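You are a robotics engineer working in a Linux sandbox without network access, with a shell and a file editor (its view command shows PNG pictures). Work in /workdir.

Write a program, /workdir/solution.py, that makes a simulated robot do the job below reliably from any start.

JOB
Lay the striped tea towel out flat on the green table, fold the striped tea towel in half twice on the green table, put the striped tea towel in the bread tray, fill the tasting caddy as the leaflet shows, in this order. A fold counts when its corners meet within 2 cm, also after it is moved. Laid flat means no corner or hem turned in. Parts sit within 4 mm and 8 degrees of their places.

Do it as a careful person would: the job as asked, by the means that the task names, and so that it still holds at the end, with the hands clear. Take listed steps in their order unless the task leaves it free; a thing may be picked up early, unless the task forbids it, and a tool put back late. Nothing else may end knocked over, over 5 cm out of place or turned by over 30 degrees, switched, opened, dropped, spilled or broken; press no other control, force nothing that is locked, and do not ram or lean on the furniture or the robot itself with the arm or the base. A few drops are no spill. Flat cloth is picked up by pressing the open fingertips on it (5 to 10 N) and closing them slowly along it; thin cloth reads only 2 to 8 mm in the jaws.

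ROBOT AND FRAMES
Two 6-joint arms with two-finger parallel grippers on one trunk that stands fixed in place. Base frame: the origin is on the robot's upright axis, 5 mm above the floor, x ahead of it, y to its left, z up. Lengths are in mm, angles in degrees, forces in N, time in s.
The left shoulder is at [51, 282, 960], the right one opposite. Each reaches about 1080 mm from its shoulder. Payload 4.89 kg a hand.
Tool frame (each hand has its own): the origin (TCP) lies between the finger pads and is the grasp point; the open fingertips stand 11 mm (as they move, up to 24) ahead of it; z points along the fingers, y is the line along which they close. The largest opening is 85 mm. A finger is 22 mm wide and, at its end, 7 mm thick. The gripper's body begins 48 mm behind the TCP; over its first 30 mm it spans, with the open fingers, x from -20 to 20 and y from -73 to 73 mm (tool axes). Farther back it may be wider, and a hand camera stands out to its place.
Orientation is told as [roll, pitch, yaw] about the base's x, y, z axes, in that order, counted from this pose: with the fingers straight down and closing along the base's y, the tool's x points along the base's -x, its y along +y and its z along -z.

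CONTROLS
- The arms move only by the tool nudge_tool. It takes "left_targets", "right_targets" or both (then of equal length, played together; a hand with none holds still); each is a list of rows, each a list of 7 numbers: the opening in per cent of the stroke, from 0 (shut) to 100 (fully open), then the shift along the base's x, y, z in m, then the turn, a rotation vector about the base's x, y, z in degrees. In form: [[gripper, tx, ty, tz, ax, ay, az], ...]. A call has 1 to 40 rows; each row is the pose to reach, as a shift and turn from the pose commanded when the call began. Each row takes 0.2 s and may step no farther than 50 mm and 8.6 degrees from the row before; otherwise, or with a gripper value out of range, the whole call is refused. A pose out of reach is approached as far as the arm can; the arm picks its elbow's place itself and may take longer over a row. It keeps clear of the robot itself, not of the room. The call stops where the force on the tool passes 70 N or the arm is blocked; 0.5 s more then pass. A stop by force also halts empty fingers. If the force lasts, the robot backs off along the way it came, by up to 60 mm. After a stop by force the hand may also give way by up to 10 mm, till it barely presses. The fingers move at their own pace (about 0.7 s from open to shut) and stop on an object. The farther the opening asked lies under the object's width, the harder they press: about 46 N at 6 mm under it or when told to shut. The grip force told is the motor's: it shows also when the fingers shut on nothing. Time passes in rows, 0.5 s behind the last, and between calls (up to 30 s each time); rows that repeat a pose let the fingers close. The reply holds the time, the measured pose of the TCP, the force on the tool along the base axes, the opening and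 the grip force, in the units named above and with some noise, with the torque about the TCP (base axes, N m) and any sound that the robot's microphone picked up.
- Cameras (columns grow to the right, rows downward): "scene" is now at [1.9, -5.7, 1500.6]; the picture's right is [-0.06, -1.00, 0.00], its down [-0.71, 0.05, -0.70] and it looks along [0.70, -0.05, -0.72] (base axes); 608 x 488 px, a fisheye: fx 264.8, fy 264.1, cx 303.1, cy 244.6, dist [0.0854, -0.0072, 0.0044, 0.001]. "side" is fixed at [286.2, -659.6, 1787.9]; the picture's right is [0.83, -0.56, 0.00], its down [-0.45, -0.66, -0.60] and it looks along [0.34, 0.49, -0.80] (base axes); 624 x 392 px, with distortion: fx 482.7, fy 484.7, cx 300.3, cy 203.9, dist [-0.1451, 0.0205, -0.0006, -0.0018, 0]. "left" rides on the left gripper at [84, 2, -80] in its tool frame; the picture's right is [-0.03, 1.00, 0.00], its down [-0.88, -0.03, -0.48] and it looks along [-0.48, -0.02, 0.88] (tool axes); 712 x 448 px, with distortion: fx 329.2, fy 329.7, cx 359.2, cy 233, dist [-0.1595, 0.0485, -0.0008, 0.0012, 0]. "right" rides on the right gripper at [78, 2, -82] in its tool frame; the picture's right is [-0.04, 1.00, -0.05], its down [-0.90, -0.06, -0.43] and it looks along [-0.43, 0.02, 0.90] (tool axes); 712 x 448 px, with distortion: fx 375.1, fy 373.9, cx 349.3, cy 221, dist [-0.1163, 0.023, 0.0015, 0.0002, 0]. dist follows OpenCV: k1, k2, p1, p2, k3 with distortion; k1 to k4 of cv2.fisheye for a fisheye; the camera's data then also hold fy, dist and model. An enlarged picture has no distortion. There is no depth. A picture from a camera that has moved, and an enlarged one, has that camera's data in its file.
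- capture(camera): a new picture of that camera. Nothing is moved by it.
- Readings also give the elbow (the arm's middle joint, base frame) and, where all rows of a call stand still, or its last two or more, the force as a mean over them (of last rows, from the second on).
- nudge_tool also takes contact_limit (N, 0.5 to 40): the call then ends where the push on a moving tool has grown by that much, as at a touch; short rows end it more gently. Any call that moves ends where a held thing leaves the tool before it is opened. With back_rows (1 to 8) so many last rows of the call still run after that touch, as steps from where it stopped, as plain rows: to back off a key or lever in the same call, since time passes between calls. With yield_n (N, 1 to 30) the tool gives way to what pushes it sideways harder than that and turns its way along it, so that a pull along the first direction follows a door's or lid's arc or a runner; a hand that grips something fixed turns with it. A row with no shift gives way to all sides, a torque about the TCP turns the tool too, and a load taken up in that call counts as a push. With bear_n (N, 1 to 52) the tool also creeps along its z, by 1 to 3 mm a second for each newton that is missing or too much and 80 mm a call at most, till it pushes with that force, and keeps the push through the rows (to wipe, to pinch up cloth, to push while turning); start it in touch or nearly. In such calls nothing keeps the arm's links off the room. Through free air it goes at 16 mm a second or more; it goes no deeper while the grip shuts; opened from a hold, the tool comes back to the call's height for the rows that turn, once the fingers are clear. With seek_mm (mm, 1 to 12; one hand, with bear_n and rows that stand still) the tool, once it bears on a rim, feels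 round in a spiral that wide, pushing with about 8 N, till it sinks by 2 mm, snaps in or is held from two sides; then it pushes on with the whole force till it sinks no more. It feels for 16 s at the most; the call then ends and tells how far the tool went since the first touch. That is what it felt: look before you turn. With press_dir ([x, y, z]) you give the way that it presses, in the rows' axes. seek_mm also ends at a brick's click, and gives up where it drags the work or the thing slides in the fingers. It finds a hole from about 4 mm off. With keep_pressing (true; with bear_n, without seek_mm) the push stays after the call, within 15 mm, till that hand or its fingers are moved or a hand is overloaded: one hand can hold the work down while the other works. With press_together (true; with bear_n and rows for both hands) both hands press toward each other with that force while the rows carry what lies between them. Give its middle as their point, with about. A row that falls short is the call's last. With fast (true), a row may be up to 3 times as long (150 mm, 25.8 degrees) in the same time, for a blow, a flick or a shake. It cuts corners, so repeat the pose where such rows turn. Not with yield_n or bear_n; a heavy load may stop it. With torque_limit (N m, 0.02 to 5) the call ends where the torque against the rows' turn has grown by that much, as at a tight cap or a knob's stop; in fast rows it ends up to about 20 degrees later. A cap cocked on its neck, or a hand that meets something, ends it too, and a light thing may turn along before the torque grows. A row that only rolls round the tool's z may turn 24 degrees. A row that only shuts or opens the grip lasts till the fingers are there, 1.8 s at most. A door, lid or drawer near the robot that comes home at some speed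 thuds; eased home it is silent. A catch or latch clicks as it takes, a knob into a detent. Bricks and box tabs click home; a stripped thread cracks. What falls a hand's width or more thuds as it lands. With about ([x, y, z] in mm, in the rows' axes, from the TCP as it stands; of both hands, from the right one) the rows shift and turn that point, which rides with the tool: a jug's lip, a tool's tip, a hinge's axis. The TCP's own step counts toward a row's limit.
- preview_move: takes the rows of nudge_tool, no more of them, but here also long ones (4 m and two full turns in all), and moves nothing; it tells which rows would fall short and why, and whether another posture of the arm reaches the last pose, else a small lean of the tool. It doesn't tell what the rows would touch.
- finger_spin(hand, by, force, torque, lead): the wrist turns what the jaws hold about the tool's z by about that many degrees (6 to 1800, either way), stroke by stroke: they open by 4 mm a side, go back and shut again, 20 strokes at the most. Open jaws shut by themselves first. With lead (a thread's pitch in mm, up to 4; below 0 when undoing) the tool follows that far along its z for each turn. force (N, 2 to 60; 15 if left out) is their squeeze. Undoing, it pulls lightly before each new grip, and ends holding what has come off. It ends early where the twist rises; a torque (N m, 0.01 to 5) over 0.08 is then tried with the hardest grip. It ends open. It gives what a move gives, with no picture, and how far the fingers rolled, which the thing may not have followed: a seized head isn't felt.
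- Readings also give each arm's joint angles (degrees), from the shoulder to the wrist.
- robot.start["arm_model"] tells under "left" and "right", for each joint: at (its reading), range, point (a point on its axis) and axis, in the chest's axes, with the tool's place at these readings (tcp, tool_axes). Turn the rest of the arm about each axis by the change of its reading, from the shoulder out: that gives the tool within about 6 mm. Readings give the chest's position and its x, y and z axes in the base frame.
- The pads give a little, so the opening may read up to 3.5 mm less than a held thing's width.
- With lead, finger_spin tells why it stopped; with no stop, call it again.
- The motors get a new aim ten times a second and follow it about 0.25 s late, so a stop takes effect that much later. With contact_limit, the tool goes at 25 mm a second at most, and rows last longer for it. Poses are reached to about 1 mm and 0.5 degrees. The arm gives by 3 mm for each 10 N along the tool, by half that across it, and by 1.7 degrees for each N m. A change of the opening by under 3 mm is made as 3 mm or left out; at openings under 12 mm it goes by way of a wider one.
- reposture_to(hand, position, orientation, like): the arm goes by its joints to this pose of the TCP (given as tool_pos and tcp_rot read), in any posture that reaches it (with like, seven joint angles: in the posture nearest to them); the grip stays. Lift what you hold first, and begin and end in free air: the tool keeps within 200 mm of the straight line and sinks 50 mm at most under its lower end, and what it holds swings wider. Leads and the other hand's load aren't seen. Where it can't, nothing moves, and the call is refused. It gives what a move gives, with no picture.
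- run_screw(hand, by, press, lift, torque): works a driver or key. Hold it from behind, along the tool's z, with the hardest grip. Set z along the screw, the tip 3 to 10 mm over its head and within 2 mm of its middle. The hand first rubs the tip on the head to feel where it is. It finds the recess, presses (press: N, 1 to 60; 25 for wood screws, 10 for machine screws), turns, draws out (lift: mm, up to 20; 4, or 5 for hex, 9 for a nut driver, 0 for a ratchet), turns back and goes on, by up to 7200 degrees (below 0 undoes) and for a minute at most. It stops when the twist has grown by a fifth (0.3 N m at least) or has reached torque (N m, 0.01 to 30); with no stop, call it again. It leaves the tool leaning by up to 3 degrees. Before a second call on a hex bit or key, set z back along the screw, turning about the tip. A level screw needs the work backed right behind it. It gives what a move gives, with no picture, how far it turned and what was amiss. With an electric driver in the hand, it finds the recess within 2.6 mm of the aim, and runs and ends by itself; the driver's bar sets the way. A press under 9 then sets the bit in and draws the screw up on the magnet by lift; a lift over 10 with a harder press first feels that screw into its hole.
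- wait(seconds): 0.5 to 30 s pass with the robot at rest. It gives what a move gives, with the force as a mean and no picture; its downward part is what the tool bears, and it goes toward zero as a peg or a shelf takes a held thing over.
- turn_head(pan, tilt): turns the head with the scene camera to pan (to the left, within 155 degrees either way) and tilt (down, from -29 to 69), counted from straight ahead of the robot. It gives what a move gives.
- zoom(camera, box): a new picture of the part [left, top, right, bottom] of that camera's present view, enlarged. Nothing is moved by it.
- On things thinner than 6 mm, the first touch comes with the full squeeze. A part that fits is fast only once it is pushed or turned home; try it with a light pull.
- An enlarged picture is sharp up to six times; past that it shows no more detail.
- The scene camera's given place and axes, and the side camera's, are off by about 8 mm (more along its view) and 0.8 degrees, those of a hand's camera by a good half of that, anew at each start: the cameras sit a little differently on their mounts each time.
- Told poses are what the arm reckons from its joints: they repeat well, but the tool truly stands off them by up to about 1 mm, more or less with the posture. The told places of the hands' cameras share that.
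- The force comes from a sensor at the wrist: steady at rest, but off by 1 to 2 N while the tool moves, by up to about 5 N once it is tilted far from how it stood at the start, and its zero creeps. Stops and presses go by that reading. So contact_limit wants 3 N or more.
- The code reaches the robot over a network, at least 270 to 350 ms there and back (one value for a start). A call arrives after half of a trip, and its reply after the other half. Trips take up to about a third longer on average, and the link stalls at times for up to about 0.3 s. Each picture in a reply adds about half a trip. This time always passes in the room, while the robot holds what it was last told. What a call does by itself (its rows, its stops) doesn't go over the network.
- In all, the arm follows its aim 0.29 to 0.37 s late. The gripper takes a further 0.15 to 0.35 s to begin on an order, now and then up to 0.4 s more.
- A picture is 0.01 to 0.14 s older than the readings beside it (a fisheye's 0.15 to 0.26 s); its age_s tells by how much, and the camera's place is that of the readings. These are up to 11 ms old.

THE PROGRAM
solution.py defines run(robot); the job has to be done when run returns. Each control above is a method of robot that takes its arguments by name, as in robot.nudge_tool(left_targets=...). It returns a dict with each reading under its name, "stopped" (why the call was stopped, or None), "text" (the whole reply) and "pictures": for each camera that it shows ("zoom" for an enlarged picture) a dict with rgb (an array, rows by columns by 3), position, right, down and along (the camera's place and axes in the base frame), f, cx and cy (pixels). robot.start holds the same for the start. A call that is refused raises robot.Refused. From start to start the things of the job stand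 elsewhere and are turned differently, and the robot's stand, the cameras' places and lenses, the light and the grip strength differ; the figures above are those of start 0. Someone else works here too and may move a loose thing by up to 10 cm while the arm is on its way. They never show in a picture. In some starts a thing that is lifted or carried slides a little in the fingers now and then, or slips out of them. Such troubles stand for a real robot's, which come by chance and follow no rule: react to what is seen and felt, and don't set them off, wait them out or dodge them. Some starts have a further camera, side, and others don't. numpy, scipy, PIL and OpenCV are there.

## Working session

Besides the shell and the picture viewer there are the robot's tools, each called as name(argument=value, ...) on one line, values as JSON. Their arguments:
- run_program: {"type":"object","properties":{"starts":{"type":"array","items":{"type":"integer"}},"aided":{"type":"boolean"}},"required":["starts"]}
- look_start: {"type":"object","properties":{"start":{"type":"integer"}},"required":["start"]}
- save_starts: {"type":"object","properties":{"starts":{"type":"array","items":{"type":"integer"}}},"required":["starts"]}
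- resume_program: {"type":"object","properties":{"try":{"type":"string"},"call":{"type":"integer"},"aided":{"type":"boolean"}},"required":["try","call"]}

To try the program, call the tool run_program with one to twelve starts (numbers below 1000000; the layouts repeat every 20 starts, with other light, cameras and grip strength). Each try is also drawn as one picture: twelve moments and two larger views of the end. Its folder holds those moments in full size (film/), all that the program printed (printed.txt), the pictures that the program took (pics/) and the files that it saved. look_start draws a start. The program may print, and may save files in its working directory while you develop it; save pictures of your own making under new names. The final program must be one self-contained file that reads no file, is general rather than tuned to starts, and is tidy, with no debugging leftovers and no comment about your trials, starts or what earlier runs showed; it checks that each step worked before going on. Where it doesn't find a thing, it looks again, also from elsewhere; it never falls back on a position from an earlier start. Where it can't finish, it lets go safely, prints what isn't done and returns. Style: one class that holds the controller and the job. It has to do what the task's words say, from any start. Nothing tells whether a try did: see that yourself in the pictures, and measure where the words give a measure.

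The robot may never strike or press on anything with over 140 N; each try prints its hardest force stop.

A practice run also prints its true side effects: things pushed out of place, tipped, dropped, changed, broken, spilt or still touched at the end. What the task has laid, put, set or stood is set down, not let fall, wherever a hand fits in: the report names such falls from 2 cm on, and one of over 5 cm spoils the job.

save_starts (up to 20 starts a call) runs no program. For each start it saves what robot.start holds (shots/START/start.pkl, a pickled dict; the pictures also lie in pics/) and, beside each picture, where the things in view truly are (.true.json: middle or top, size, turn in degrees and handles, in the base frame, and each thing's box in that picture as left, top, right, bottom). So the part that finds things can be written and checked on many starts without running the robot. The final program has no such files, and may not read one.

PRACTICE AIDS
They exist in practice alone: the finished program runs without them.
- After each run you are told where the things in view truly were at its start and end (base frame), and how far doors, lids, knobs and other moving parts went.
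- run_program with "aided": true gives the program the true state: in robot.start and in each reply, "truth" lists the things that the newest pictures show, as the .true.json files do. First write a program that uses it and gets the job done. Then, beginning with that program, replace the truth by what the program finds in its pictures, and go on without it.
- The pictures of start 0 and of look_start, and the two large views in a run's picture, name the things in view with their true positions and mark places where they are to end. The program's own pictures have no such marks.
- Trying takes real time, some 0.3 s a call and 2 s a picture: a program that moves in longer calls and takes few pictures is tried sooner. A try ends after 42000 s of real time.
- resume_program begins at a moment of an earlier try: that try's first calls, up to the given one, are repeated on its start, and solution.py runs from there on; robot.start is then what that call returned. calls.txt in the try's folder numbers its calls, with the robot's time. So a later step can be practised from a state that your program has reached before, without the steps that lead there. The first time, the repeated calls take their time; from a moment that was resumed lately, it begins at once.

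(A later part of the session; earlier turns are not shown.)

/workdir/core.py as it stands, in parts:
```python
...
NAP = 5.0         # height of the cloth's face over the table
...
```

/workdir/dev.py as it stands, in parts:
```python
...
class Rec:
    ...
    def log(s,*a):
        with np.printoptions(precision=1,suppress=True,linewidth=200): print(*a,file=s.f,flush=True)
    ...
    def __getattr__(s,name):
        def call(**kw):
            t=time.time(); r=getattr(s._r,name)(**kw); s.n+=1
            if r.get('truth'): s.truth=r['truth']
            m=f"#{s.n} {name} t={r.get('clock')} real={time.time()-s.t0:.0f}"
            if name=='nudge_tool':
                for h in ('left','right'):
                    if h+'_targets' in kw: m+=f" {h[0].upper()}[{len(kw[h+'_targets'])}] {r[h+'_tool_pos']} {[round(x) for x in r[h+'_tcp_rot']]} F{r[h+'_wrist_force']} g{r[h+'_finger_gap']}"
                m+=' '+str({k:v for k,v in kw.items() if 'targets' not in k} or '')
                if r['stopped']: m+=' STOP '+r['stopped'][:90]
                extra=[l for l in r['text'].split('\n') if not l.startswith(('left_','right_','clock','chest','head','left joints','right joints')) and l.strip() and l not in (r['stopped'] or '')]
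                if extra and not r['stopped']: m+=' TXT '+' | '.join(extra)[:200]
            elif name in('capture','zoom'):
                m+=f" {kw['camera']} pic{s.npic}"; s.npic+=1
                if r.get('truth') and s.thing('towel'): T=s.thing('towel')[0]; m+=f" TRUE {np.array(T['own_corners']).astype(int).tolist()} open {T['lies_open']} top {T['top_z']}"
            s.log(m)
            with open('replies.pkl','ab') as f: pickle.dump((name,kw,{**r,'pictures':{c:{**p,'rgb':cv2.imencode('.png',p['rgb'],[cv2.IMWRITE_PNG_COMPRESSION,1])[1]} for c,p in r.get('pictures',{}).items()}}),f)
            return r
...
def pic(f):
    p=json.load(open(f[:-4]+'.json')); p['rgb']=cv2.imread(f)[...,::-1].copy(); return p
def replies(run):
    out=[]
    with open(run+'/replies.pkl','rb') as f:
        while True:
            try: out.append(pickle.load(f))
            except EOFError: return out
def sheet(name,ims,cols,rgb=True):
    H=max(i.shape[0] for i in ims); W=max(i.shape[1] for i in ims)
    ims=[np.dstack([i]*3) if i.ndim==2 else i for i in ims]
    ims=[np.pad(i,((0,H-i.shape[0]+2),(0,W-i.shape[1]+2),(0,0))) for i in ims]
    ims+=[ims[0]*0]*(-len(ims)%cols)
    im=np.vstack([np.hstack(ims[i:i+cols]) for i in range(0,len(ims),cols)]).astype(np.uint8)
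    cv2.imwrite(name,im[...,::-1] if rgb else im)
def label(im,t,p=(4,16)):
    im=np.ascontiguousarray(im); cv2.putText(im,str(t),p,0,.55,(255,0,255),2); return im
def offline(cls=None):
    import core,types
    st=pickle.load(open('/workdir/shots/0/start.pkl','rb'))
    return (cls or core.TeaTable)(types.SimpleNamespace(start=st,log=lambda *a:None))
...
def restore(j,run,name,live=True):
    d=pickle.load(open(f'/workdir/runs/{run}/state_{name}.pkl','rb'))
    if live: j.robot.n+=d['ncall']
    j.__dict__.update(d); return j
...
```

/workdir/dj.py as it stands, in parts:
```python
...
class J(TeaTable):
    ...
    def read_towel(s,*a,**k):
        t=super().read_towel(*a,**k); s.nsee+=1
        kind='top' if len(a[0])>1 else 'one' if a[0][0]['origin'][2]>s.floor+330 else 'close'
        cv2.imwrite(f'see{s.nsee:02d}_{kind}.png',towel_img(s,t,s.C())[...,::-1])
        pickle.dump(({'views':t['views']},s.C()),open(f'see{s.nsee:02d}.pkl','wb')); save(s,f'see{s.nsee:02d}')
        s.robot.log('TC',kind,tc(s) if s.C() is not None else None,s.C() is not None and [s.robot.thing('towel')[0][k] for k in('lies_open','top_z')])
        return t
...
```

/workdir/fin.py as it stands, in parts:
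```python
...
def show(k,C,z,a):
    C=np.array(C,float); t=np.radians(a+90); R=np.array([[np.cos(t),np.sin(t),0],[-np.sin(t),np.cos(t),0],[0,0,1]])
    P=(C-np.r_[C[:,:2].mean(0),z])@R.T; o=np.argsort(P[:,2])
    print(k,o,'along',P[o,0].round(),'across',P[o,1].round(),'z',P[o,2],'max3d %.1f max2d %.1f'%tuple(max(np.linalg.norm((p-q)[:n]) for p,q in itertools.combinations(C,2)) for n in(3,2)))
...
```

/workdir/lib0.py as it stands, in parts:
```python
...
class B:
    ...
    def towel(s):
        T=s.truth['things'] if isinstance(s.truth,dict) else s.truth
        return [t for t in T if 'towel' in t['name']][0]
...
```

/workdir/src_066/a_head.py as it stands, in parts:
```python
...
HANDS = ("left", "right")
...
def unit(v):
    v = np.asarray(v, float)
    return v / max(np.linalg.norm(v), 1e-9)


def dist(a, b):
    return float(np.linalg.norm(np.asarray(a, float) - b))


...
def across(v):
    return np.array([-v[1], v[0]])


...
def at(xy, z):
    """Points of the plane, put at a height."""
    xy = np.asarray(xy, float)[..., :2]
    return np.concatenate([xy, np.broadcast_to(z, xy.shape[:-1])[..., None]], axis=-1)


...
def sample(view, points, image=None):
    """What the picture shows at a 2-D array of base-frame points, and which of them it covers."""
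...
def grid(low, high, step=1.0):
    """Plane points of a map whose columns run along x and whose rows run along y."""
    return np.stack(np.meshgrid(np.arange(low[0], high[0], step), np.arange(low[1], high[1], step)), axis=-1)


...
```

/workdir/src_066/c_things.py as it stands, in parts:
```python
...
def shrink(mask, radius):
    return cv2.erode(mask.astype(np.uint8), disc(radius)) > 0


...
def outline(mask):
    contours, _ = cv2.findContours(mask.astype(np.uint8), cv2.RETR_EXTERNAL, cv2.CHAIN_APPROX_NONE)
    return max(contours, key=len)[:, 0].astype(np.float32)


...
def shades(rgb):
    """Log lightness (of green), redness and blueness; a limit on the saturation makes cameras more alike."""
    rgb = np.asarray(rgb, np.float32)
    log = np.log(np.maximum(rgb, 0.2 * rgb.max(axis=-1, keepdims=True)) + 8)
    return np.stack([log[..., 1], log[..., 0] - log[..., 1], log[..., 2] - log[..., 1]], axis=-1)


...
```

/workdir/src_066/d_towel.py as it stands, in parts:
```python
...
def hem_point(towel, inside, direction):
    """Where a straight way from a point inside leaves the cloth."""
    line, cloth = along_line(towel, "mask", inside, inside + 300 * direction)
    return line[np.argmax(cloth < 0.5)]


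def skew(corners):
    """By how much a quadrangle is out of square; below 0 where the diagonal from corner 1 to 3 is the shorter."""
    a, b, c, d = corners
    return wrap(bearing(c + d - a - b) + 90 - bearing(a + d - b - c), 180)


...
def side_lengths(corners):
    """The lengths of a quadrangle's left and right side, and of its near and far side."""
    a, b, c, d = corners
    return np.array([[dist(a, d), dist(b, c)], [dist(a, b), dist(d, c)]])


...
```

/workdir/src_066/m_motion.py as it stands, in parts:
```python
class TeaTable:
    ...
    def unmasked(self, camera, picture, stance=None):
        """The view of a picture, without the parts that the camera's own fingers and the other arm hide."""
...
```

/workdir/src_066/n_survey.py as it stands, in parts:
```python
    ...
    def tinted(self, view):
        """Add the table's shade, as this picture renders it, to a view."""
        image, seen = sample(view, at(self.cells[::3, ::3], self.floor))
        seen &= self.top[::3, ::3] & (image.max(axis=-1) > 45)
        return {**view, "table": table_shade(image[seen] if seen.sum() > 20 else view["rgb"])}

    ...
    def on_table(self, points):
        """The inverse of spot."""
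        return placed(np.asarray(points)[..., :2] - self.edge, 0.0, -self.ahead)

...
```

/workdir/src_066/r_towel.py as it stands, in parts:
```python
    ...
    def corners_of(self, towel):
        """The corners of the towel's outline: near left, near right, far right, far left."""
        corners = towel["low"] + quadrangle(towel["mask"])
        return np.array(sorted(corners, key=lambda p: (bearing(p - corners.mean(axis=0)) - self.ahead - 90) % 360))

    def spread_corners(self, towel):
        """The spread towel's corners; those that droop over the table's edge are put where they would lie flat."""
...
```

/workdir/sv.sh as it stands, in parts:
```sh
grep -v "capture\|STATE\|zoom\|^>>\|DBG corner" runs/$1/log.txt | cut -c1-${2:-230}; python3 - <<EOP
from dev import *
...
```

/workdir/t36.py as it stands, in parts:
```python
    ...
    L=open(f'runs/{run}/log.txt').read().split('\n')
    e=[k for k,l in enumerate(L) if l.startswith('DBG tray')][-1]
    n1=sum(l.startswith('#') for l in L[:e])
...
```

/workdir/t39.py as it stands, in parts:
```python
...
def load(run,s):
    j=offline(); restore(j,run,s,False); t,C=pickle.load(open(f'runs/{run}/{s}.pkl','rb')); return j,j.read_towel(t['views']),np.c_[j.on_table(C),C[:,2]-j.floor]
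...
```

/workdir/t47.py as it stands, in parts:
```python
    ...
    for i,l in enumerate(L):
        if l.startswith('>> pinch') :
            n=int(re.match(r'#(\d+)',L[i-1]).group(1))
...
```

```bash
cd /workdir && cat > t48.py <<'EOF'
from dev import *
from fin import show
for run in sorted(glob.glob('runs/05[1589]_start*')):
    L=open(run+'/log.txt').read()
    if 'DBG tray' not in L: continue
    T=Y=None
    for n,kw,r in replies(run):
        for t in r.get('truth') or []:
            if 'towel' in t['name']: T=t
            if 'tray' in t['name'] and 'top' in t: Y=t
    show(run[5:],T['own_corners'],Y['top'][2],Y['yaw'])
EOF
python3 t48.py
```

```text
051_start45 [3 0 1 2] along [ 4.  4. -4. -4.] across [-15.   5.   5.   4.] z [16. 27. 30. 37.] max3d 29.8 max2d 22.2
051_start46 [0 3 1 2] along [ 0.  6. -3. -4.] across [  4. -11.   7.   1.] z [ 1.  1.  4. 12.] max3d 19.9 max2d 19.7
051_start53 [1 2 3 0] along [ 2.  1.  6. -9.] across [ -3.   3.   9. -10.] z [1. 2. 5. 7.] max3d 23.9 max2d 23.9
055_start55 [2 1 0 3] along [-1. -2.  2.  1.] across [-1.  2.  2. -3.] z [1. 4. 8. 9.] max3d 8.6 max2d 5.4
055_start56 [2 1 0 3] along [ 2.  4. -4. -2.] across [-1.  1. -1.  1.] z [ 1.  3.  9. 11.] max3d 10.8 max2d 8.9
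055_start57 [3 0 2 1] along [-10. -10.  26.  -6.] across [-12.   6.  11.  -4.] z [ 4.  9. 10. 17.] max3d 42.9 max2d 42.4
055_start60 [3 0 2 1] along [-4. -5.  1.  8.] across [-1.  1. -3.  3.] z [ 1.  3. 10. 11.] max3d 16.1 max2d 13.4
058_start61 [0 3 2 1] along [ -4. -11. -13.  28.] across [-24. -52.  60.  15.] z [-4. -4. -2. 16.] max3d 112.6 max2d 112.6
058_start62 [1 2 3 0] along [ 7. -6.  2. -3.] across [-35. -33.  33.  35.] z [-4. -4. -4.  3.] max3d 70.5 max2d 70.2
058_start63 [0 3 2 1] along [-1. -1.  1.  2.] across [ 4.  3.  0. -8.] z [1. 4. 6. 8.] max3d 13.9 max2d 12.0
058_start64 [2 0 3 1] along [-1.  3.  2. -4.] across [ -7.  12.   8. -13.] z [ 7. 13. 13. 21.] max3d 26.3 max2d 25.1
058_start65 [3 0 1 2] along [-8. -7.  7.  7.] across [-6. -9.  7.  8.] z [ 6.  8.  8. 11.] max3d 22.3 max2d 22.1
058_start66 [3 0 1 2] along [ 1. -0.  2. -2.] across [-4.  3.  3. -1.] z [1. 5. 8. 9.] max3d 9.9 max2d 7.1
058_start67 [2 0 3 1] along [-1. -9. -8. 19.] across [ 10.  -9. -10.   9.] z [ 1. 10. 11. 17.] max3d 34.3 max2d 33.6
058_start68 [2 1 3 0] along [-2. -4.  1.  4.] across [ 4.  2. -8.  2.] z [ 2.  6.  9. 10.] max3d 14.0 max2d 12.1
058_start70 [0 3 2 1] along [-1. -2. -0.  3.] across [ 6.  5. -4. -8.] z [ 1.  3.  4. 14.] max3d 19.9 max2d 15.0
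059_start71 [3 0 1 2] along [ 0. -3.  2.  0.] across [-2. -0.  4. -2.] z [1. 4. 6. 6.] max3d 7.9 max2d 6.4
059_start72 [3 0 1 2] along [-1. -3.  7. -4.] across [ 3.  2. -3. -3.] z [ 4.  7. 14. 15.] max3d 14.1 max2d 11.0
059_start73 [1 2 3 0] along [-2.  0.  1.  1.] across [-1. -1.  3. -1.] z [1. 4. 5. 7.] max3d 6.6 max2d 5.0
059_start74 [3 0 1 2] along [ 0. -1.  2. -1.] across [-1.  0. -0.  2.] z [ 1.  3. 12. 15.] max3d 14.4 max2d 3.2
059_start75 [1 2 3 0] along [-2.  0.  2. -0.] across [ 0.  3. -2. -2.] z [1. 2. 6. 9.] max3d 8.7 max2d 5.1
059_start76 [1 2 3 0] along [-2. -2.  2.  2.] across [-2. -1.  4. -1.] z [2. 3. 7. 9.] max3d 8.8 max2d 7.3
059_start77 [3 0 2 1] along [-1. -4.  3.  1.] across [-3.  1. -0.  3.] z [ 1.  3. 11. 12.] max3d 12.5 max2d 7.3
059_start78 [1 2 3 0] along [ 2. -2.  1. -1.] across [-7. -2.  4.  4.] z [1. 3. 6. 9.] max3d 13.7 max2d 11.2
059_start79 [0 3 2 1] along [ 1. -0. -2.  1.] across [ 2. -2.  3. -3.] z [ 2.  4.  5. 25.] max3d 23.6 max2d 7.1
059_start80 [3 0 1 2] along [-1. -2.  3.  0.] across [-4. -4.  4.  3.] z [1. 5. 7. 9.] max3d 10.8 max2d 9.5
059_start87 [3 0 1 2] along [ 1. -3.  2. -0.] across [-0.  0.  1. -1.] z [ 1.  3. 12. 13.] max3d 12.1 max2d 5.1
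059_start89 [2 1 0 3] along [ 1.  3. -2. -2.] across [ 4. -2.  3. -6.] z [ 1.  4.  7. 11.] max3d 14.4 max2d 10.3
```

```bash
cd /workdir && cat > t49.py <<'EOF'
from dj import *
import re,ast
out=[]
for run in sorted(glob.glob('runs/05[01589]_start*')+glob.glob('runs/04[5-9]_start*'))+['runs/069_start99','runs/070_start99']:
    if not os.path.exists(run+'/log.txt'): continue
    last=flat=None; n=0
    for l in open(run+'/log.txt'):
        if l.startswith('STATE see'): last=l.split()[1]
        if l.startswith('>> halve'): flat=last; n=0
        if l.startswith('DBG folded') and flat:
            n+=1; rec={'run':run[5:],'n':n,'see':last}
            try:
                for key,name in (('flat',flat),('fold',last)):
                    j=offline(); restore(j,run[5:],name,False)
                    for p in j.parts: p.setdefault('fallen',False)
                    t,C=pickle.load(open(f'{run}/{name}.pkl','rb')); t=j.read_towel(t['views'])
                    rec[key]=dict(Q=j.on_table(j.spread_corners(t) if key=='flat' else j.corners_of(t)),C=np.c_[j.on_table(C),C[:,2]-j.floor],line=j.on_table(t['low']+outline(t['mask'])))
                out.append(rec)
            except Exception as e: print(run,e)
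pickle.dump(out,open('foldset.pkl','wb')); print(len(out))
EOF
python3 t49.py; cat > t50.py <<'EOF'
from dj import *
np.set_printoptions(precision=0,suppress=True,linewidth=200,formatter={'float':lambda x:'%3.0f'%x})
for r in pickle.load(open('foldset.pkl','rb')):
    if r['n']!=1: continue
    F,G=r['flat'],r['fold']; C0,C=F['C'],G['C']
    o=np.argsort(C0[:,0]); n=sorted(o[:2],key=lambda k:-C0[k,1]); fa=sorted(o[2:],key=lambda k:-C0[k,1])
    d=np.array([C[a]-C[b] for a,b in zip(n,fa)])
    L,W=side_lengths(F['Q']); D,B=side_lengths(G['Q'])
    ex=np.sort(cv2.minAreaRect(np.float32(G['line']))[1])
    print(r['run'].replace('start',''),r['see'],'dx',d[:,0],'dy',d[:,1],'dz',d[:,2],'| L',L,'W',W,'D',D,'B',B,'box',ex,'old',ex-[L.mean()/2,W.mean()],'skew %.1f'%skew(G['Q']),'BAD' if np.linalg.norm(d[:,:2],axis=1).max()>14 else '')
EOF
python3 t50.py
```

```text
68
051_45 see20 dx [  0   0] dy [ -4  -3] dz [  2   1] | L [412 415] W [293 296] D [207 205] B [298 295] box [213 299] old [  6   4] skew -0.5 
051_45 see22 dx [ -2 -17] dy [ -8  -4] dz [  0   5] | L [207 205] W [298 295] D [150 153] B [215 200] box [154 216] old [ 51 -80] skew 0.5 BAD
051_46 see22 dx [  5   2] dy [ -2  -2] dz [  4   3] | L [406 408] W [297 288] D [205 204] B [297 297] box [210 299] old [  7   6] skew -0.3 
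051_46 see24 dx [-17 -18] dy [ -0 -13] dz [  0  -8] | L [205 204] W [297 297] D [155 152] B [213 203] box [159 213] old [ 57 -84] skew -1.7 BAD
051_53 see18 dx [  0   2] dy [ -1  -2] dz [  2   4] | L [413 419] W [286 291] D [209 207] B [296 289] box [213 298] old [  5   9] skew 0.8 
051_53 see20 dx [-18  -3] dy [ 15  -0] dz [ -3   2] | L [209 207] W [296 289] D [152 154] B [216 198] box [157 216] old [ 53 -76] skew -1.2 BAD
051_54 see21 dx [  0  -3] dy [  3   7] dz [  3   7] | L [411 409] W [292 293] D [207 207] B [302 296] box [213 303] old [  8  10] skew -1.3 
051_54 see23 dx [  6  31] dy [  9  14] dz [ -7  -3] | L [207 207] W [302 296] D [173 151] B [217 201] box [177 218] old [ 74 -81] skew -3.6 BAD
051_54 see43 dx [ -2   2] dy [  3  -1] dz [  1   3] | L [410 415] W [294 298] D [182 184] B [263 265] box [188 269] old [-18 -27] skew -0.5 
055_55 see25 dx [  0   0] dy [  0   0] dz [  6   1] | L [412 415] W [293 296] D [207 207] B [295 298] box [211 298] old [  5   4] skew -0.2 
055_56 see27 dx [  3  -3] dy [ -2   9] dz [ 13   1] | L [411 416] W [292 291] D [204 207] B [295 299] box [211 300] old [  5   8] skew 0.5 
055_57 see20 dx [  0 -36] dy [ 16  24] dz [  0  -3] | L [415 415] W [292 295] D [205 212] B [306 293] box [221 310] old [ 13  17] skew 2.2 BAD
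055_60 see25 dx [ -0   4] dy [  2   8] dz [  2   1] | L [413 419] W [294 298] D [209 209] B [296 299] box [214 300] old [  6   5] skew -0.1 
058_61 see22 dx [ -2   6] dy [  8   7] dz [  7   2] | L [406 409] W [285 284] D [210 202] B [290 289] box [213 296] old [  9  11] skew -0.5 
058_62 see19 dx [  9  -2] dy [  0  -0] dz [  3   6] | L [413 406] W [290 292] D [206 207] B [295 294] box [210 298] old [  5   7] skew 0.1 
058_63 see32 dx [  3   1] dy [ -3  -6] dz [  4   1] | L [412 419] W [293 291] D [208 208] B [302 293] box [214 302] old [  7  10] skew 0.5 
058_64 see25 dx [ -1   1] dy [ -7   9] dz [  0  16] | L [419 419] W [281 297] D [207 207] B [294 297] box [212 298] old [  2   9] skew -0.4 
058_65 see33 dx [  3  -1] dy [  1   1] dz [  3   1] | L [405 402] W [294 293] D [202 207] B [295 295] box [211 297] old [  9   4] skew 0.6 
058_66 see11 dx [  1   4] dy [ 10  -1] dz [ 10   2] | L [403 414] W [295 290] D [208 207] B [292 296] box [213 298] old [  9   6] skew 0.6 
058_67 see40 dx [ 30  -3] dy [  6  12] dz [  5  -1] | L [414 414] W [281 291] D [218 205] B [301 284] box [222 300] old [ 15  14] skew -0.9 BAD
058_67 see62 dx [ 24  -1] dy [ -2   9] dz [ 17   1] | L [412 412] W [289 295] D [206 208] B [297 294] box [211 300] old [  5   8] skew -1.2 BAD
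058_68 see35 dx [  7   2] dy [ -6  11] dz [ 19   2] | L [393 403] W [283 289] D [205 203] B [298 286] box [209 298] old [ 10  12] skew 0.1 
058_68 see64 dx [  6   4] dy [ -6  -2] dz [ 18   1] | L [403 398] W [287 289] D [204 205] B [297 294] box [210 299] old [ 10  11] skew -0.3 
058_70 see13 dx [  2   4] dy [ -3   0] dz [  2   4] | L [411 418] W [288 293] D [208 207] B [298 289] box [215 300] old [  8  10] skew -0.1 
059_71 see17 dx [ -2   1] dy [  1  -1] dz [  3   1] | L [416 416] W [292 294] D [206 208] B [293 295] box [212 297] old [  4   4] skew -0.5 
059_72 see22 dx [ -2   5] dy [ -1  10] dz [  4   2] | L [412 418] W [290 292] D [205 208] B [288 295] box [211 296] old [  3   5] skew -0.2 
059_73 see17 dx [  3   2] dy [  3   7] dz [  3   2] | L [412 411] W [292 289] D [205 209] B [305 290] box [213 303] old [  8  13] skew -0.5 
059_73 see37 dx [  1   4] dy [ -1  -1] dz [  2  13] | L [393 404] W [284 292] D [205 207] B [298 287] box [214 298] old [ 15  10] skew 0.6 
059_73 see52 dx [  4   2] dy [ -2   4] dz [  5   2] | L [411 413] W [293 294] D [205 207] B [301 295] box [214 301] old [  8   8] skew 0.3 
059_74 see11 dx [ 33   1] dy [  7  12] dz [  0   3] | L [413 413] W [279 295] D [216 205] B [303 285] box [225 305] old [ 19  18] skew 0.4 BAD
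059_74 see44 dx [ -1 -11] dy [ -1  -9] dz [  8   3] | L [408 392] W [292 281] D [210 196] B [299 296] box [212 301] old [ 12  14] skew 2.3 BAD
059_74 see58 dx [  1   2] dy [  4   9] dz [  1   2] | L [420 420] W [295 294] D [209 204] B [303 293] box [215 304] old [  5  10] skew 0.1 
059_75 see16 dx [  3   2] dy [  2   5] dz [  1   3] | L [416 413] W [297 293] D [205 209] B [303 295] box [213 304] old [  6   9] skew 0.1 
059_76 see17 dx [  2   2] dy [  2  -4] dz [  0   1] | L [417 407] W [293 292] D [207 207] B [294 295] box [211 297] old [  5   5] skew -0.5 
059_77 see19 dx [ -1  -2] dy [  6   3] dz [  2   1] | L [412 412] W [292 293] D [208 207] B [297 296] box [211 301] old [  6   8] skew -0.6 
059_78 see23 dx [  0   2] dy [  7   3] dz [  2   2] | L [417 410] W [296 294] D [205 209] B [299 295] box [212 300] old [  5   5] skew 0.4 
059_79 see16 dx [  7   1] dy [ -6  -1] dz [ 25   2] | L [407 405] W [288 278] D [203 207] B [291 295] box [211 296] old [  8  13] skew 0.4 
059_79 see33 dx [  0  -0] dy [ -8   3] dz [  2   7] | L [414 414] W [283 298] D [205 205] B [291 299] box [210 300] old [  3  10] skew -0.7 
059_80 see11 dx [ -2   5] dy [ -0   7] dz [  4   2] | L [408 415] W [290 290] D [207 205] B [297 290] box [214 299] old [  8   9] skew -0.5 
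059_87 see12 dx [ -1   1] dy [  1   3] dz [  2   1] | L [416 416] W [292 294] D [208 206] B [297 295] box [211 299] old [  3   6] skew -0.2 
059_89 see15 dx [  6  -1] dy [ -7  -0] dz [ 13   2] | L [420 403] W [289 292] D [207 207] B [298 294] box [211 298] old [  5   8] skew -0.2 
069_99 see13 dx [ 21   4] dy [ -1  -1] dz [  4   2] | L [393 414] W [286 277] D [205 203] B [293 284] box [214 294] old [ 12  12] skew -1.5 BAD
070_99 see07 dx [  0   3] dy [ -6  -9] dz [  6   0] | L [401 405] W [287 282] D [196 207] B [298 289] box [210 299] old [  8  14] skew -0.0 
```

```bash
cd /workdir && python3 - <<'EOF'
from dev import *
ims=[]
for r,n in (('055_start57',20),('058_start67',40),('058_start67',62),('059_start74',11),('059_start74',44)):
    for k in (n-1,n): ims.append(label(cv2.imread(glob.glob(f'runs/{r}/see{k:02d}_*.png')[0]),f'{r} {k}'))
    print(r,sorted(os.path.basename(f) for f in glob.glob(f'runs/{r}/see*.png') if n-5<int(os.path.basename(f)[3:5])<=n), pickle.load(open(f'runs/{r}/state_see{n:02d}.pkl','rb'))['bed_depth'])
sheet('v/a.png',ims,4,False)
EOF
```

```text
055_start57 ['see16_top.png', 'see17_top.png', 'see18_top.png', 'see19_top.png', 'see20_top.png'] 399.7275350773894
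058_start67 ['see36_top.png', 'see37_top.png', 'see38_top.png', 'see39_top.png', 'see40_top.png'] 413.47009265954057
058_start67 ['see58_top.png', 'see59_top.png', 'see60_top.png', 'see61_top.png', 'see62_top.png'] 413.47009265954057
059_start74 ['see07_one.png', 'see08_top.png', 'see09_top.png', 'see10_pinched.png', 'see11_top.png'] 429.14871576624665
059_start74 ['see40_top.png', 'see41_top.png', 'see42_top.png', 'see43_pinched.png', 'see44_top.png'] 429.14871576624665
```

View /workdir/v/a.png

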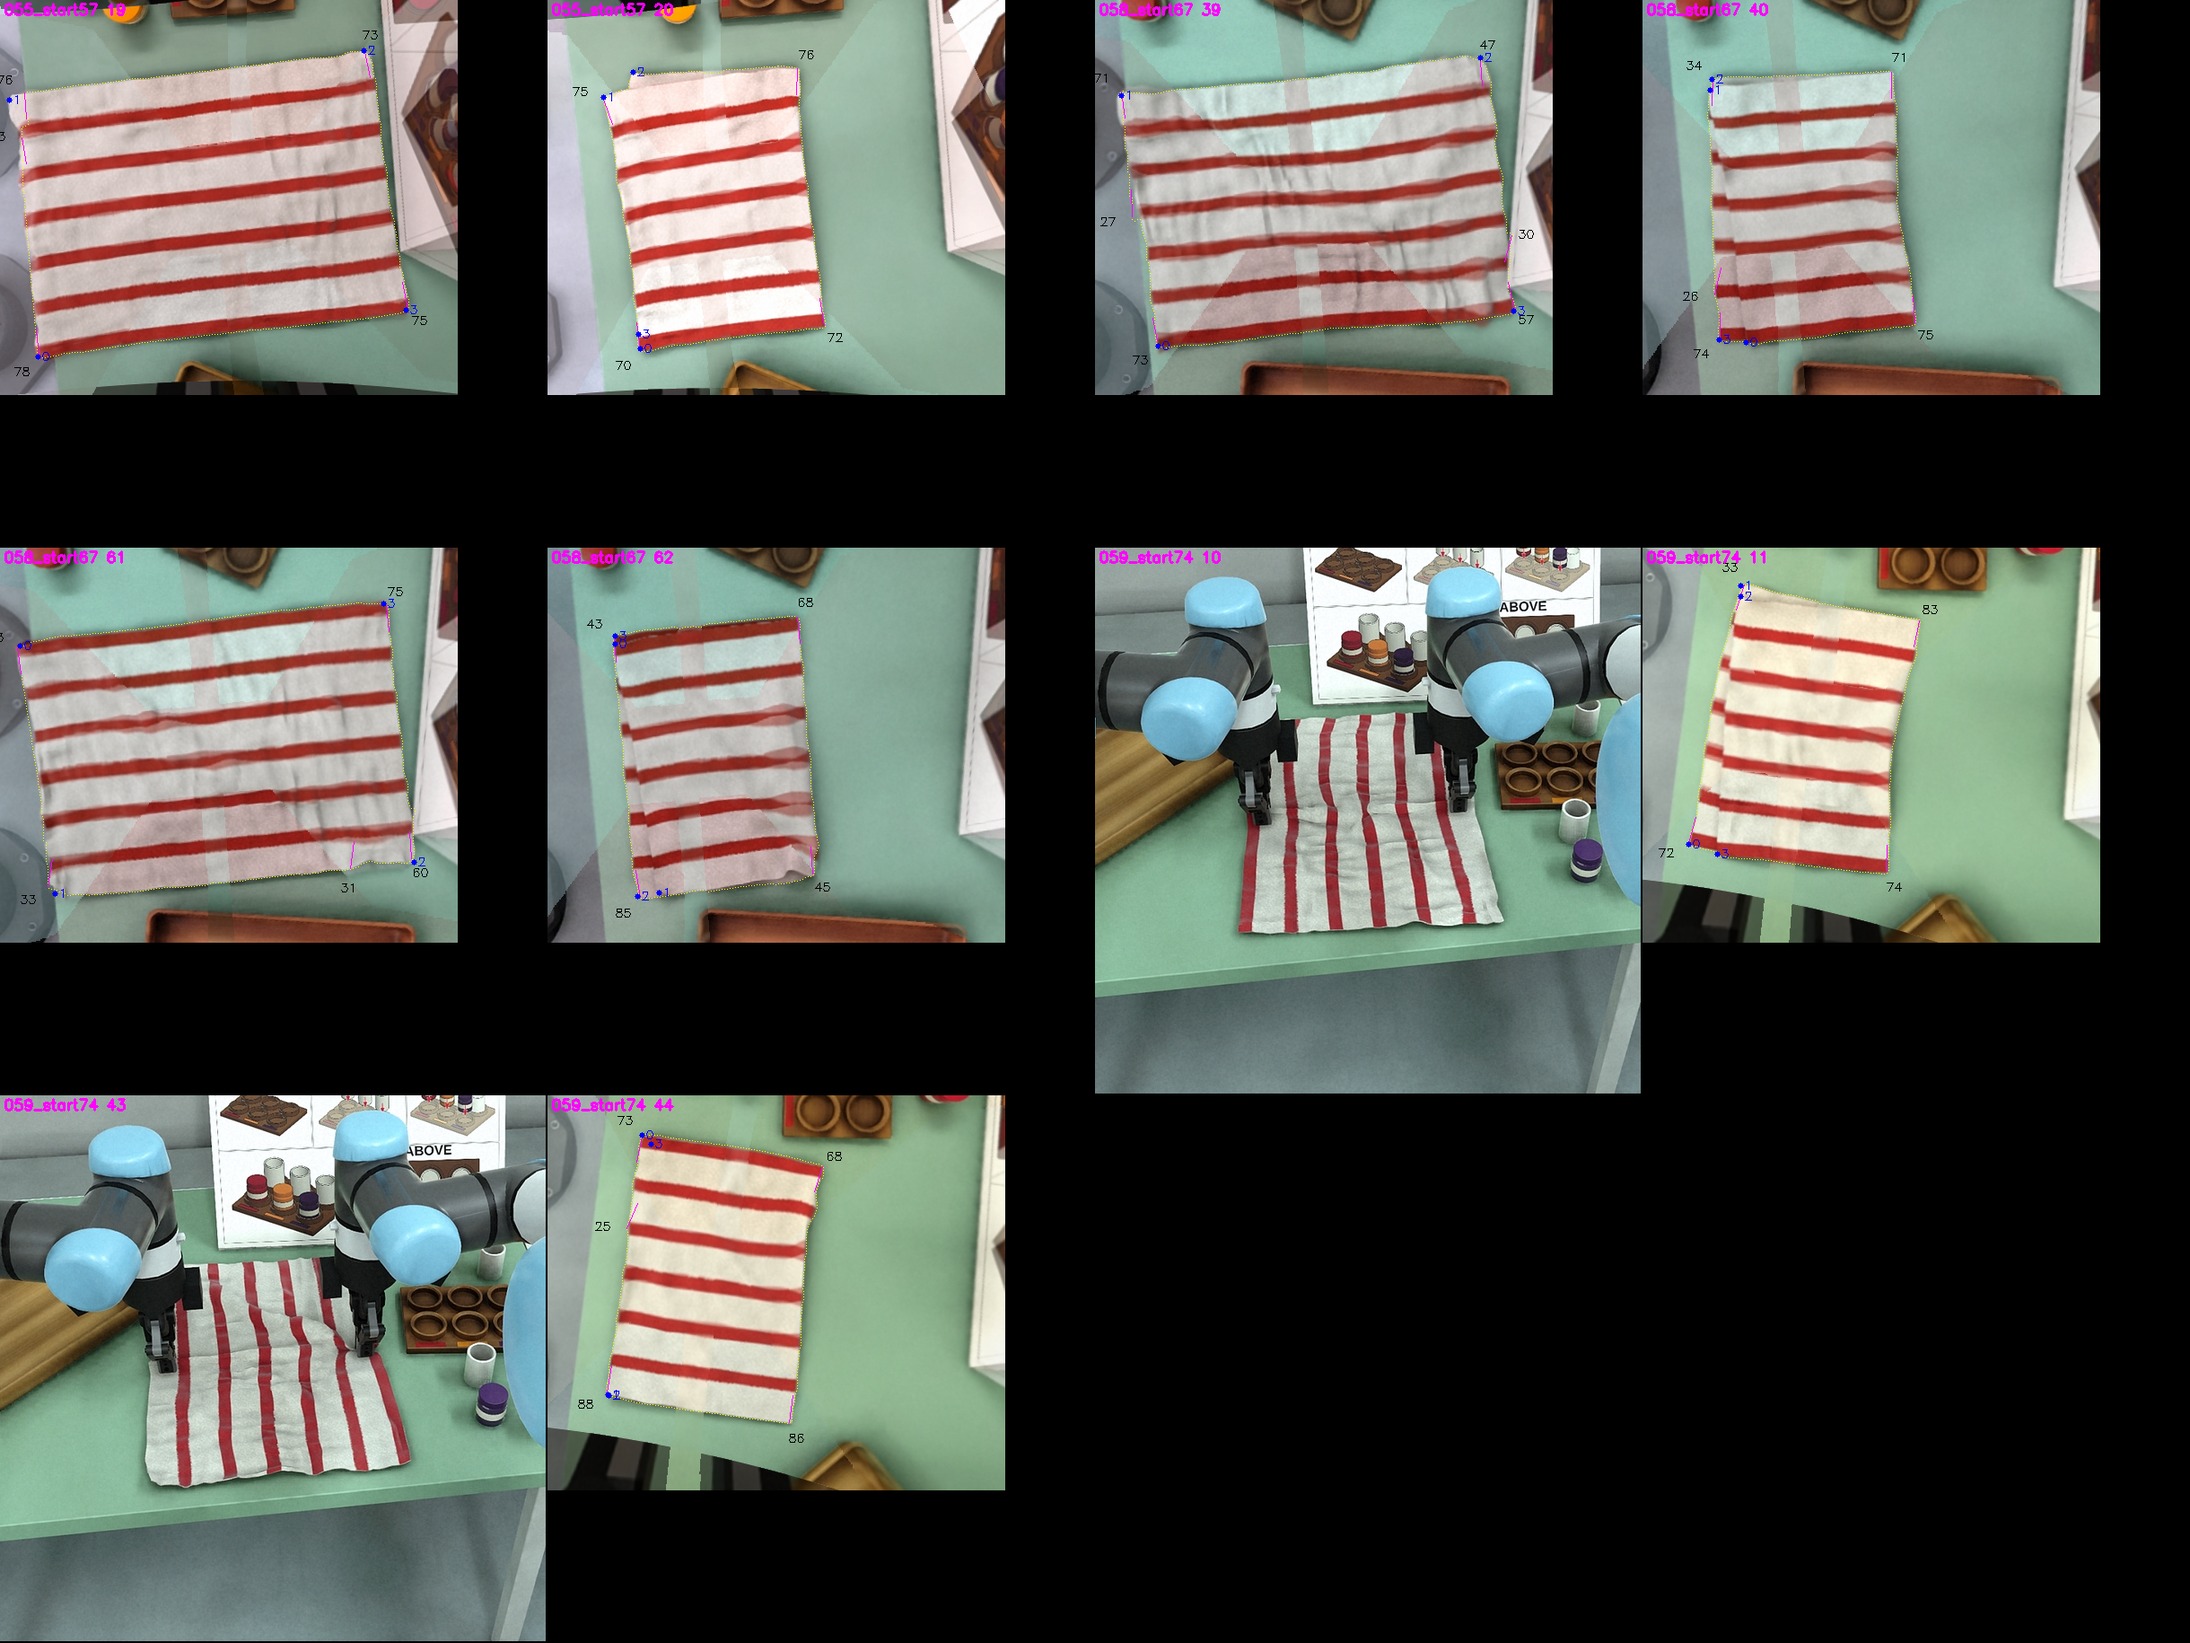

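```bash
cd /workdir && grep -n "def shades" -A32 src/c_things.py src/b_calib.py src/a_head.py | cut -d- -f3- | head -50; grep -n "def sample" -A14 src/*.py | cut -d- -f3-; cat > t51.py <<'EOF'
from dj import *
S=[]
for r in pickle.load(open('foldset.pkl','rb')):
    F,G=r['flat'],r['fold']
    if r['n']!=1 or side_lengths(F['Q'])[0,0]<300 or (r['run'],r['see'])==('051_start54','see43'): continue
    C0,C=F['C'],G['C']
    o=np.argsort(C0[:,0]); n=sorted(o[:2],key=lambda k:-C0[k,1]); fa=sorted(o[2:],key=lambda k:-C0[k,1])
    d=np.array([C[a]-C[b] for a,b in zip(n,fa)])
    S.append((r['run'],r['see'],pickle.load(open(f"runs/{r['run']}/{r['see']}.pkl",'rb'))[0]['views'],d[:,0]))
j=offline(); restore(j,'069_start99','see13',False)
for n,d in ((653,(0,10)),(885,(28,3)),(971,(5,18)),(1166,(28,3))):
    vs=[]
    for h,k in zip(HANDS,(n,n+1)):
        p=pic(f'runs/066_start99/pics/{k}_{h}.png'); vs.append(j.tinted(j.unmasked(h,p)))
    S.append(('069_start99','see13',vs,np.array(d,float)))
pickle.dump(S,open('fold1.pkl','wb'))
ims=[]
for run,see,views,d in S:
    j=offline(); restore(j,run,see,False)
    t=j.read_towel(views); Q=j.corners_of(t); along=unit(Q[1]-Q[0])
    P=Q[0]+grid((-10,-10),(60,300))@[across(along),along]
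    im=np.hstack([sample(v,at(P,j.floor+NAP))[0] for v in views]).astype(np.uint8)
    ims.append((abs(d).max(),label(im,f'{d[0]:.0f} {d[1]:.0f}')))
ims.sort(key=lambda x:-x[0])
sheet('v/a.png',[i for _,i in ims[:24]],12)
EOF
python3 t51.py
```

```text
src/c_things.py:51:def shades(rgb):
    """Log lightness (of green), redness and blueness; a limit on the saturation makes cameras more alike."""
    rgb = np.asarray(rgb, np.float32)
    log = np.log(np.maximum(rgb, 0.2 * rgb.max(axis=-1, keepdims=True)) + 8)
    return np.stack([log[..., 1], log[..., 0] - log[..., 1], log[..., 2] - log[..., 1]], axis=-1)


def table_shade(rgb):
    """The shade of the table among some pixels: the least red one that is common."""
    shade = shades(rgb).reshape(-1, 3)
    shade = shade[abs(shade[:, 1] - np.percentile(shade[:, 1], 15)) <= 0.07]
    return np.median(shade, axis=0)


def is_table(tint):
    """Which pixels show the table top, lit or in shadow; a tint is a shade less the table's."""
    return (tint[..., 1] < 0.1) & (tint[..., 2] < 0.15) & (tint[..., 0] > -1.5)


def part_colours(tint):
    """For each kind of part, where a tint is that of its top; the caddy's wood is darker in red than the lids."""
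    angle, strength = hue(tint)
    glow = tint[..., 0] + tint[..., 1]
    return {"pot": (strength < 0.2) & (tint[..., 1] > 0.08),
            "purple": (strength >= 0.2) & (angle > 41) & (angle < 110),
            "red": (angle > -30) & (angle < 41) & ((strength > 1.1) | (strength > 0.5) & (glow > 0.05)),
            "orange": (strength >= 0.2) & (angle > -100) & (angle <= -30) & (glow > np.where(strength > 1.25, 0.1, 0.27))}


def find_parts(view, floor, low, high, scale=1.0):
    """Jars and pots by their round tops, as (kind, place, clarity)."""
    height = floor + 45 * scale
    image, seen = sample(view, at(grid(low, high), height))
src/a_head.py:139:def sample(view, points, image=None):
    """What the picture shows at a 2-D array of base-frame points, and which of them it covers."""
    image = view["rgb"] if image is None else image
    pixels = project(view, points).astype(np.float32)
    seen = np.all((pixels >= 0) & (pixels <= np.array(image.shape[1::-1]) - 1), axis=-1)
    if "hidden" in view:
        seen &= cv2.remap(view["hidden"], pixels, None, cv2.INTER_NEAREST) == 0
    return cv2.remap(image, pixels, None, cv2.INTER_LINEAR), seen


def grid(low, high, step=1.0):
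    """Plane points of a map whose columns run along x and whose rows run along y."""
    return np.stack(np.meshgrid(np.arange(low[0], high[0], step), np.arange(low[1], high[1], step)), axis=-1)
```

View /workdir/v/a.png

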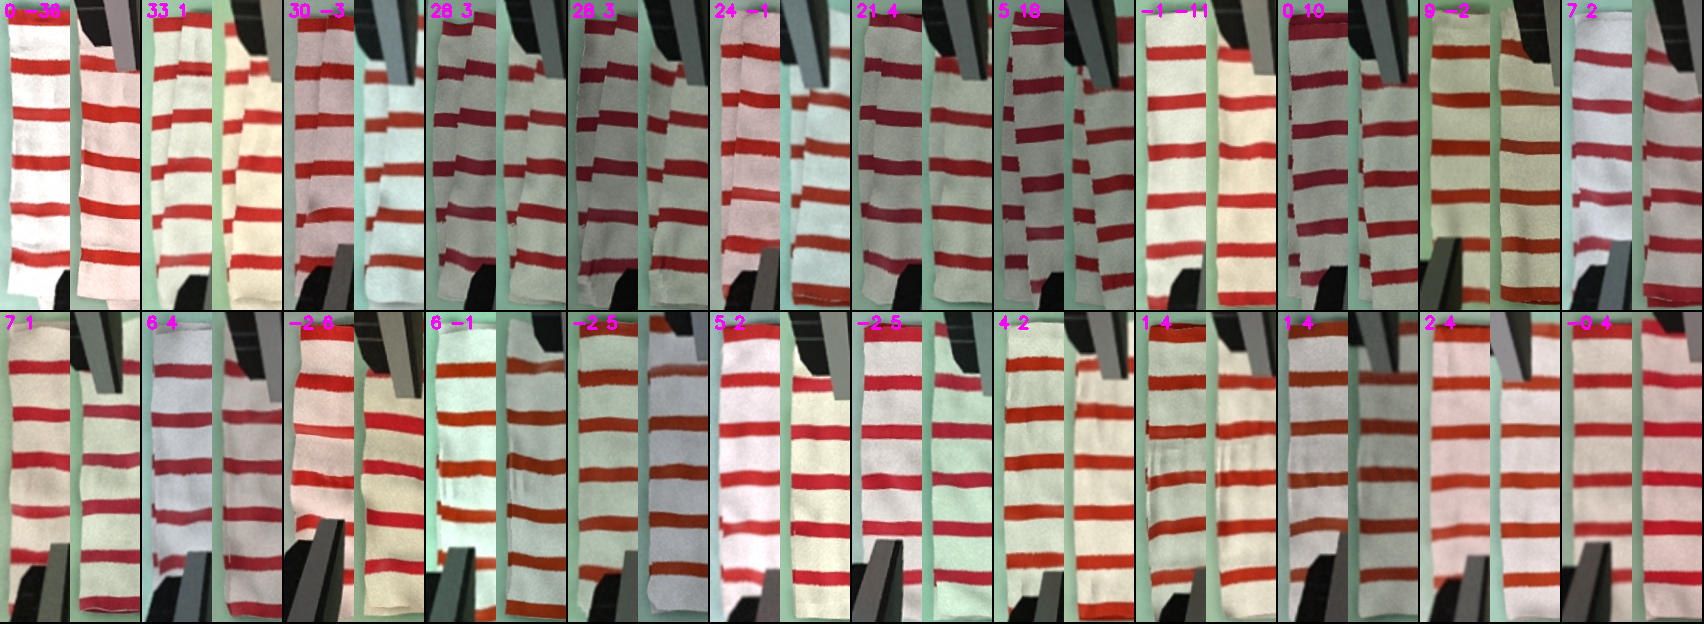

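```bash
cd /workdir && cat > t52.py <<'EOF'
from dj import *
def hem_gap(self, towel, clip=0.1):
    left, right = self.corners_of(towel)[:2]
    along = unit(right - left)
    strip = at(left + grid((5, 5), (48, dist(left, right) - 5)) @ [across(along), along], self.floor + NAP)
    images, seen = zip(*(sample(view, strip) for view in towel["views"]))
    steps = [abs(cv2.Sobel(shades(image)[..., 0], cv2.CV_32F, 1, 0) / 4).clip(0, clip) for image in images]
    step = np.average(steps, axis=0, weights=[shrink(part, 3) + 1e-3 for part in seen])
    step = np.pad(step - ndimage.median_filter(step, (1, 15)), ((0, 0), (20, 0)))
    rows = np.arange(len(step))
    return max((step[rows, np.rint(np.linspace(a, b, len(rows))).astype(int) + 15].mean(), a, b)
               for a, b in itertools.product(range(-14, 42), repeat=2) if max(a, b) > 12)
out=[]
for run,see,views,d in pickle.load(open('fold1.pkl','rb')):
    j=offline(); restore(j,run,see,False)
    t=j.read_towel(views); out.append((d,run,see,[hem_gap(j,t,c) for c in(0.06,0.1,0.2)]))
for d,run,see,r in sorted(out,key=lambda o:-o[3][1][0]): print(run,see,d.round(),[(round(1000*s),a,b) for s,a,b in r])
EOF
python3 t52.py | head -22
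```

```text
069_start99 see13 [ 5. 18.] [(14, 1, 31), (32, 1, 31), (76, 1, 31)]
058_start67 see62 [24. -1.] [(18, 25, 2), (32, 25, 2), (57, 25, 2)]
059_start74 see11 [33.  1.] [(14, 25, 6), (28, 29, 5), (61, 31, 3)]
069_start99 see13 [28.  3.] [(13, 33, -2), (27, 33, -1), (57, 33, -1)]
058_start67 see40 [30. -3.] [(12, 32, 6), (26, 32, 6), (51, 33, 2)]
069_start99 see13 [ 0. 10.] [(9, -3, 15), (21, -3, 15), (43, -3, 15)]
069_start99 see13 [28.  3.] [(10, 33, 5), (19, 33, 5), (42, 36, 4)]
058_start61 see22 [-2.  6.] [(10, 7, 13), (16, 6, 13), (32, 6, 13)]
059_start73 see37 [1. 4.] [(8, 7, 14), (16, 22, 5), (26, 22, 4)]
059_start73 see17 [3. 2.] [(8, 17, 35), (16, 21, 24), (25, 21, 24)]
069_start99 see13 [21.  4.] [(9, 18, 6), (16, 20, 4), (26, 23, -1)]
051_start53 see18 [0. 2.] [(8, 5, 14), (14, 5, 14), (23, 5, 14)]
059_start75 see16 [3. 2.] [(7, 7, 18), (13, 7, 17), (17, 7, 17)]
059_start77 see19 [-1. -2.] [(8, 8, 13), (13, 8, 13), (20, -5, 26)]
058_start68 see64 [6. 4.] [(7, 28, 6), (12, 28, 6), (19, 13, 7)]
058_start62 see19 [ 9. -2.] [(8, 6, 20), (12, 5, 20), (16, 5, 20)]
059_start78 see23 [0. 2.] [(7, 6, 17), (12, 6, 17), (14, 6, 17)]
059_start87 see12 [-1.  1.] [(8, 8, 13), (10, 8, 13), (12, 8, 13)]
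059_start89 see15 [ 6. -1.] [(6, 6, 25), (10, 6, 25), (14, 6, 25)]
058_start68 see35 [7. 2.] [(4, 13, 7), (9, 13, 7), (22, 14, 6)]
058_start70 see13 [2. 4.] [(6, 24, 7), (9, 20, 6), (10, 20, 6)]
059_start73 see52 [4. 2.] [(5, 25, 15), (9, 25, 15), (14, 25, 16)]
```

```bash
cd /workdir && cat > t53.py <<'EOF'
from dj import *
import re,ast
np.set_printoptions(precision=0,suppress=True,linewidth=200,formatter={'float':lambda x:'%3.0f'%x})
rows=[]
for run in sorted(glob.glob('runs/05[1589]_start*'))+['runs/069_start99','runs/070_start99']:
    last=flat=H=None
    for l in open(run+'/log.txt'):
        if l.startswith('STATE see'): last=l.split()[1]
        if l.startswith('>> pinch') and "'right'" in l: H=ast.literal_eval(l[9:].split(' = ')[0])[0]; flat=last
        if l.startswith('DBG folded') and H:
            j=offline(); restore(j,run[5:],flat,False)
            t,C0=pickle.load(open(f'{run}/{flat}.pkl','rb')); t=j.read_towel(t['views']); C=pickle.load(open(f'{run}/{last}.pkl','rb'))[1]
            Q=j.corners_of(t); holds,H=H,None
            if side_lengths(Q)[0,0]<300: continue
            T0=j.on_table(C0); T=j.on_table(C)
            o=np.argsort(T0[:,0]); n=sorted(o[:2],key=lambda k:-T0[k,1]); fa=sorted(o[2:],key=lambda k:-T0[k,1])
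            for k,h in enumerate(HANDS):
                p=np.array(holds[h][:2]); way=unit(Q[3-k]-Q[k]); inw=unit(Q[1-k]-Q[k]); dx=(T[n[k]]-T[fa[k]])[0]
                ends=np.array([[ (hem_point(t,p+s*inw,sg*way)-p)@way for sg in(-1,1)] for s in range(-10,50,2)])
                e1=np.median(ends[:11],0); e2=np.median(ends,0)
                q=np.array([(Q[k]-p)@way,(Q[3-k]-p)@way]); c=np.array([(C0[n[k],:2]-p)@way,(C0[fa[k],:2]-p)@way])
                nd=j.on_table(Q[k])[0]
                rows.append((dx,q.sum(),e1.sum(),e2.sum(),c.sum(),nd))
                if abs(dx)>6 or max(abs(e1.sum()),abs(q.sum()))>7: print(run[5:].replace('start',''),h[0],'dx %3.0f'%dx,'pred quad/chord/wide/true',np.array(rows[-1][1:5]),'ends chord',e1,'true',c,'z',C0[[n[k],fa[k]],2]-j.floor,'near depth %.0f %.0f'%(nd,T0[n[k],0]))
R=np.array(rows); m=R[:,5]>2; print(len(R),m.sum(),[np.sqrt(np.mean((R[m,0]-R[m,k]-1.5)**2)).round(1) for k in(1,2,3,4)],[np.median(abs(R[m,0]-R[m,k]-1.5)).round(1) for k in(1,2,3,4)])
EOF
python3 t53.py
```

```text
055_57 r dx -36 pred quad/chord/wide/true [  1   9   2 -16] ends chord [-191 200] true [-207 191] z [-17   7] near depth -7 -17
058_61 r dx   6 pred quad/chord/wide/true [ -0  -2   0   3] ends chord [-207 205] true [-199 202] z [  2   2] near depth 21 26
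058_62 l dx   9 pred quad/chord/wide/true [  1   5  -0   9] ends chord [-203 208] true [-198 207] z [  5   2] near depth 22 30
058_62 r dx  -2 pred quad/chord/wide/true [ -1  -9   1  -6] ends chord [-205 196] true [-202 197] z [  2  14] near depth 21 22
058_64 r dx   1 pred quad/chord/wide/true [  9  27  16   7] ends chord [-184 211] true [-201 208] z [ 12   4] near depth -16 -17
058_65 l dx   3 pred quad/chord/wide/true [  0  18   9  15] ends chord [-192 210] true [-191 206] z [ 14   1] near depth 28 39
058_67 l dx  30 pred quad/chord/wide/true [ 17  10  11  15] ends chord [-194 204] true [-191 206] z [  7   1] near depth 17 16
058_67 l dx  24 pred quad/chord/wide/true [  7   3   4   8] ends chord [-204 207] true [-197 205] z [ 13   1] near depth 4 7
058_68 l dx   7 pred quad/chord/wide/true [  1   0  -1   5] ends chord [-198 198] true [-194 199] z [ 15   3] near depth 27 29
058_68 l dx   6 pred quad/chord/wide/true [ -0   4   3  10] ends chord [-202 206] true [-195 205] z [ 22   2] near depth 14 21
059_71 r dx   1 pred quad/chord/wide/true [ 18  27  21   7] ends chord [-181 209] true [-198 205] z [-19   1] near depth -9 -17
059_73 l dx   1 pred quad/chord/wide/true [  0  -7  -5 -11] ends chord [-208 201] true [-210 198] z [  1   1] near depth 23 9
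059_74 l dx  33 pred quad/chord/wide/true [ 16  22  11  24] ends chord [-196 218] true [-193 217] z [  1   1] near depth 25 23
059_74 r dx -11 pred quad/chord/wide/true [ -1   2   3   1] ends chord [-202 204] true [-199 200] z [  4   1] near depth 13 11
059_74 r dx   2 pred quad/chord/wide/true [  6   9  10  12] ends chord [-205 214] true [-199 212] z [  1   5] near depth 7 12
059_77 r dx  -2 pred quad/chord/wide/true [ 18  21  16  -1] ends chord [-185 206] true [-203 202] z [-14   6] near depth -4 -19
059_78 r dx   2 pred quad/chord/wide/true [ -0  -9   1  -2] ends chord [-207 198] true [-204 202] z [  1  16] near depth 24 26
059_79 l dx   7 pred quad/chord/wide/true [ -0   1  -0   1] ends chord [-207 208] true [-200 202] z [ 19  17] near depth 10 13
059_87 r dx   1 pred quad/chord/wide/true [  9  17  17  10] ends chord [-191 208] true [-191 200] z [-14  10] near depth -9 -1
059_89 l dx   6 pred quad/chord/wide/true [  1  -3  -2   2] ends chord [-211 208] true [-201 203] z [ 12  20] near depth 25 34
069_99 l dx  21 pred quad/chord/wide/true [  1  -5  -4   1] ends chord [-199 194] true [-197 197] z [  1  22] near depth 19 18
78 62 [np.float64(5.0), np.float64(7.1), np.float64(6.6), np.float64(6.5)] [np.float64(2.1), np.float64(4.4), np.float64(2.6), np.float64(3.5)]
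```

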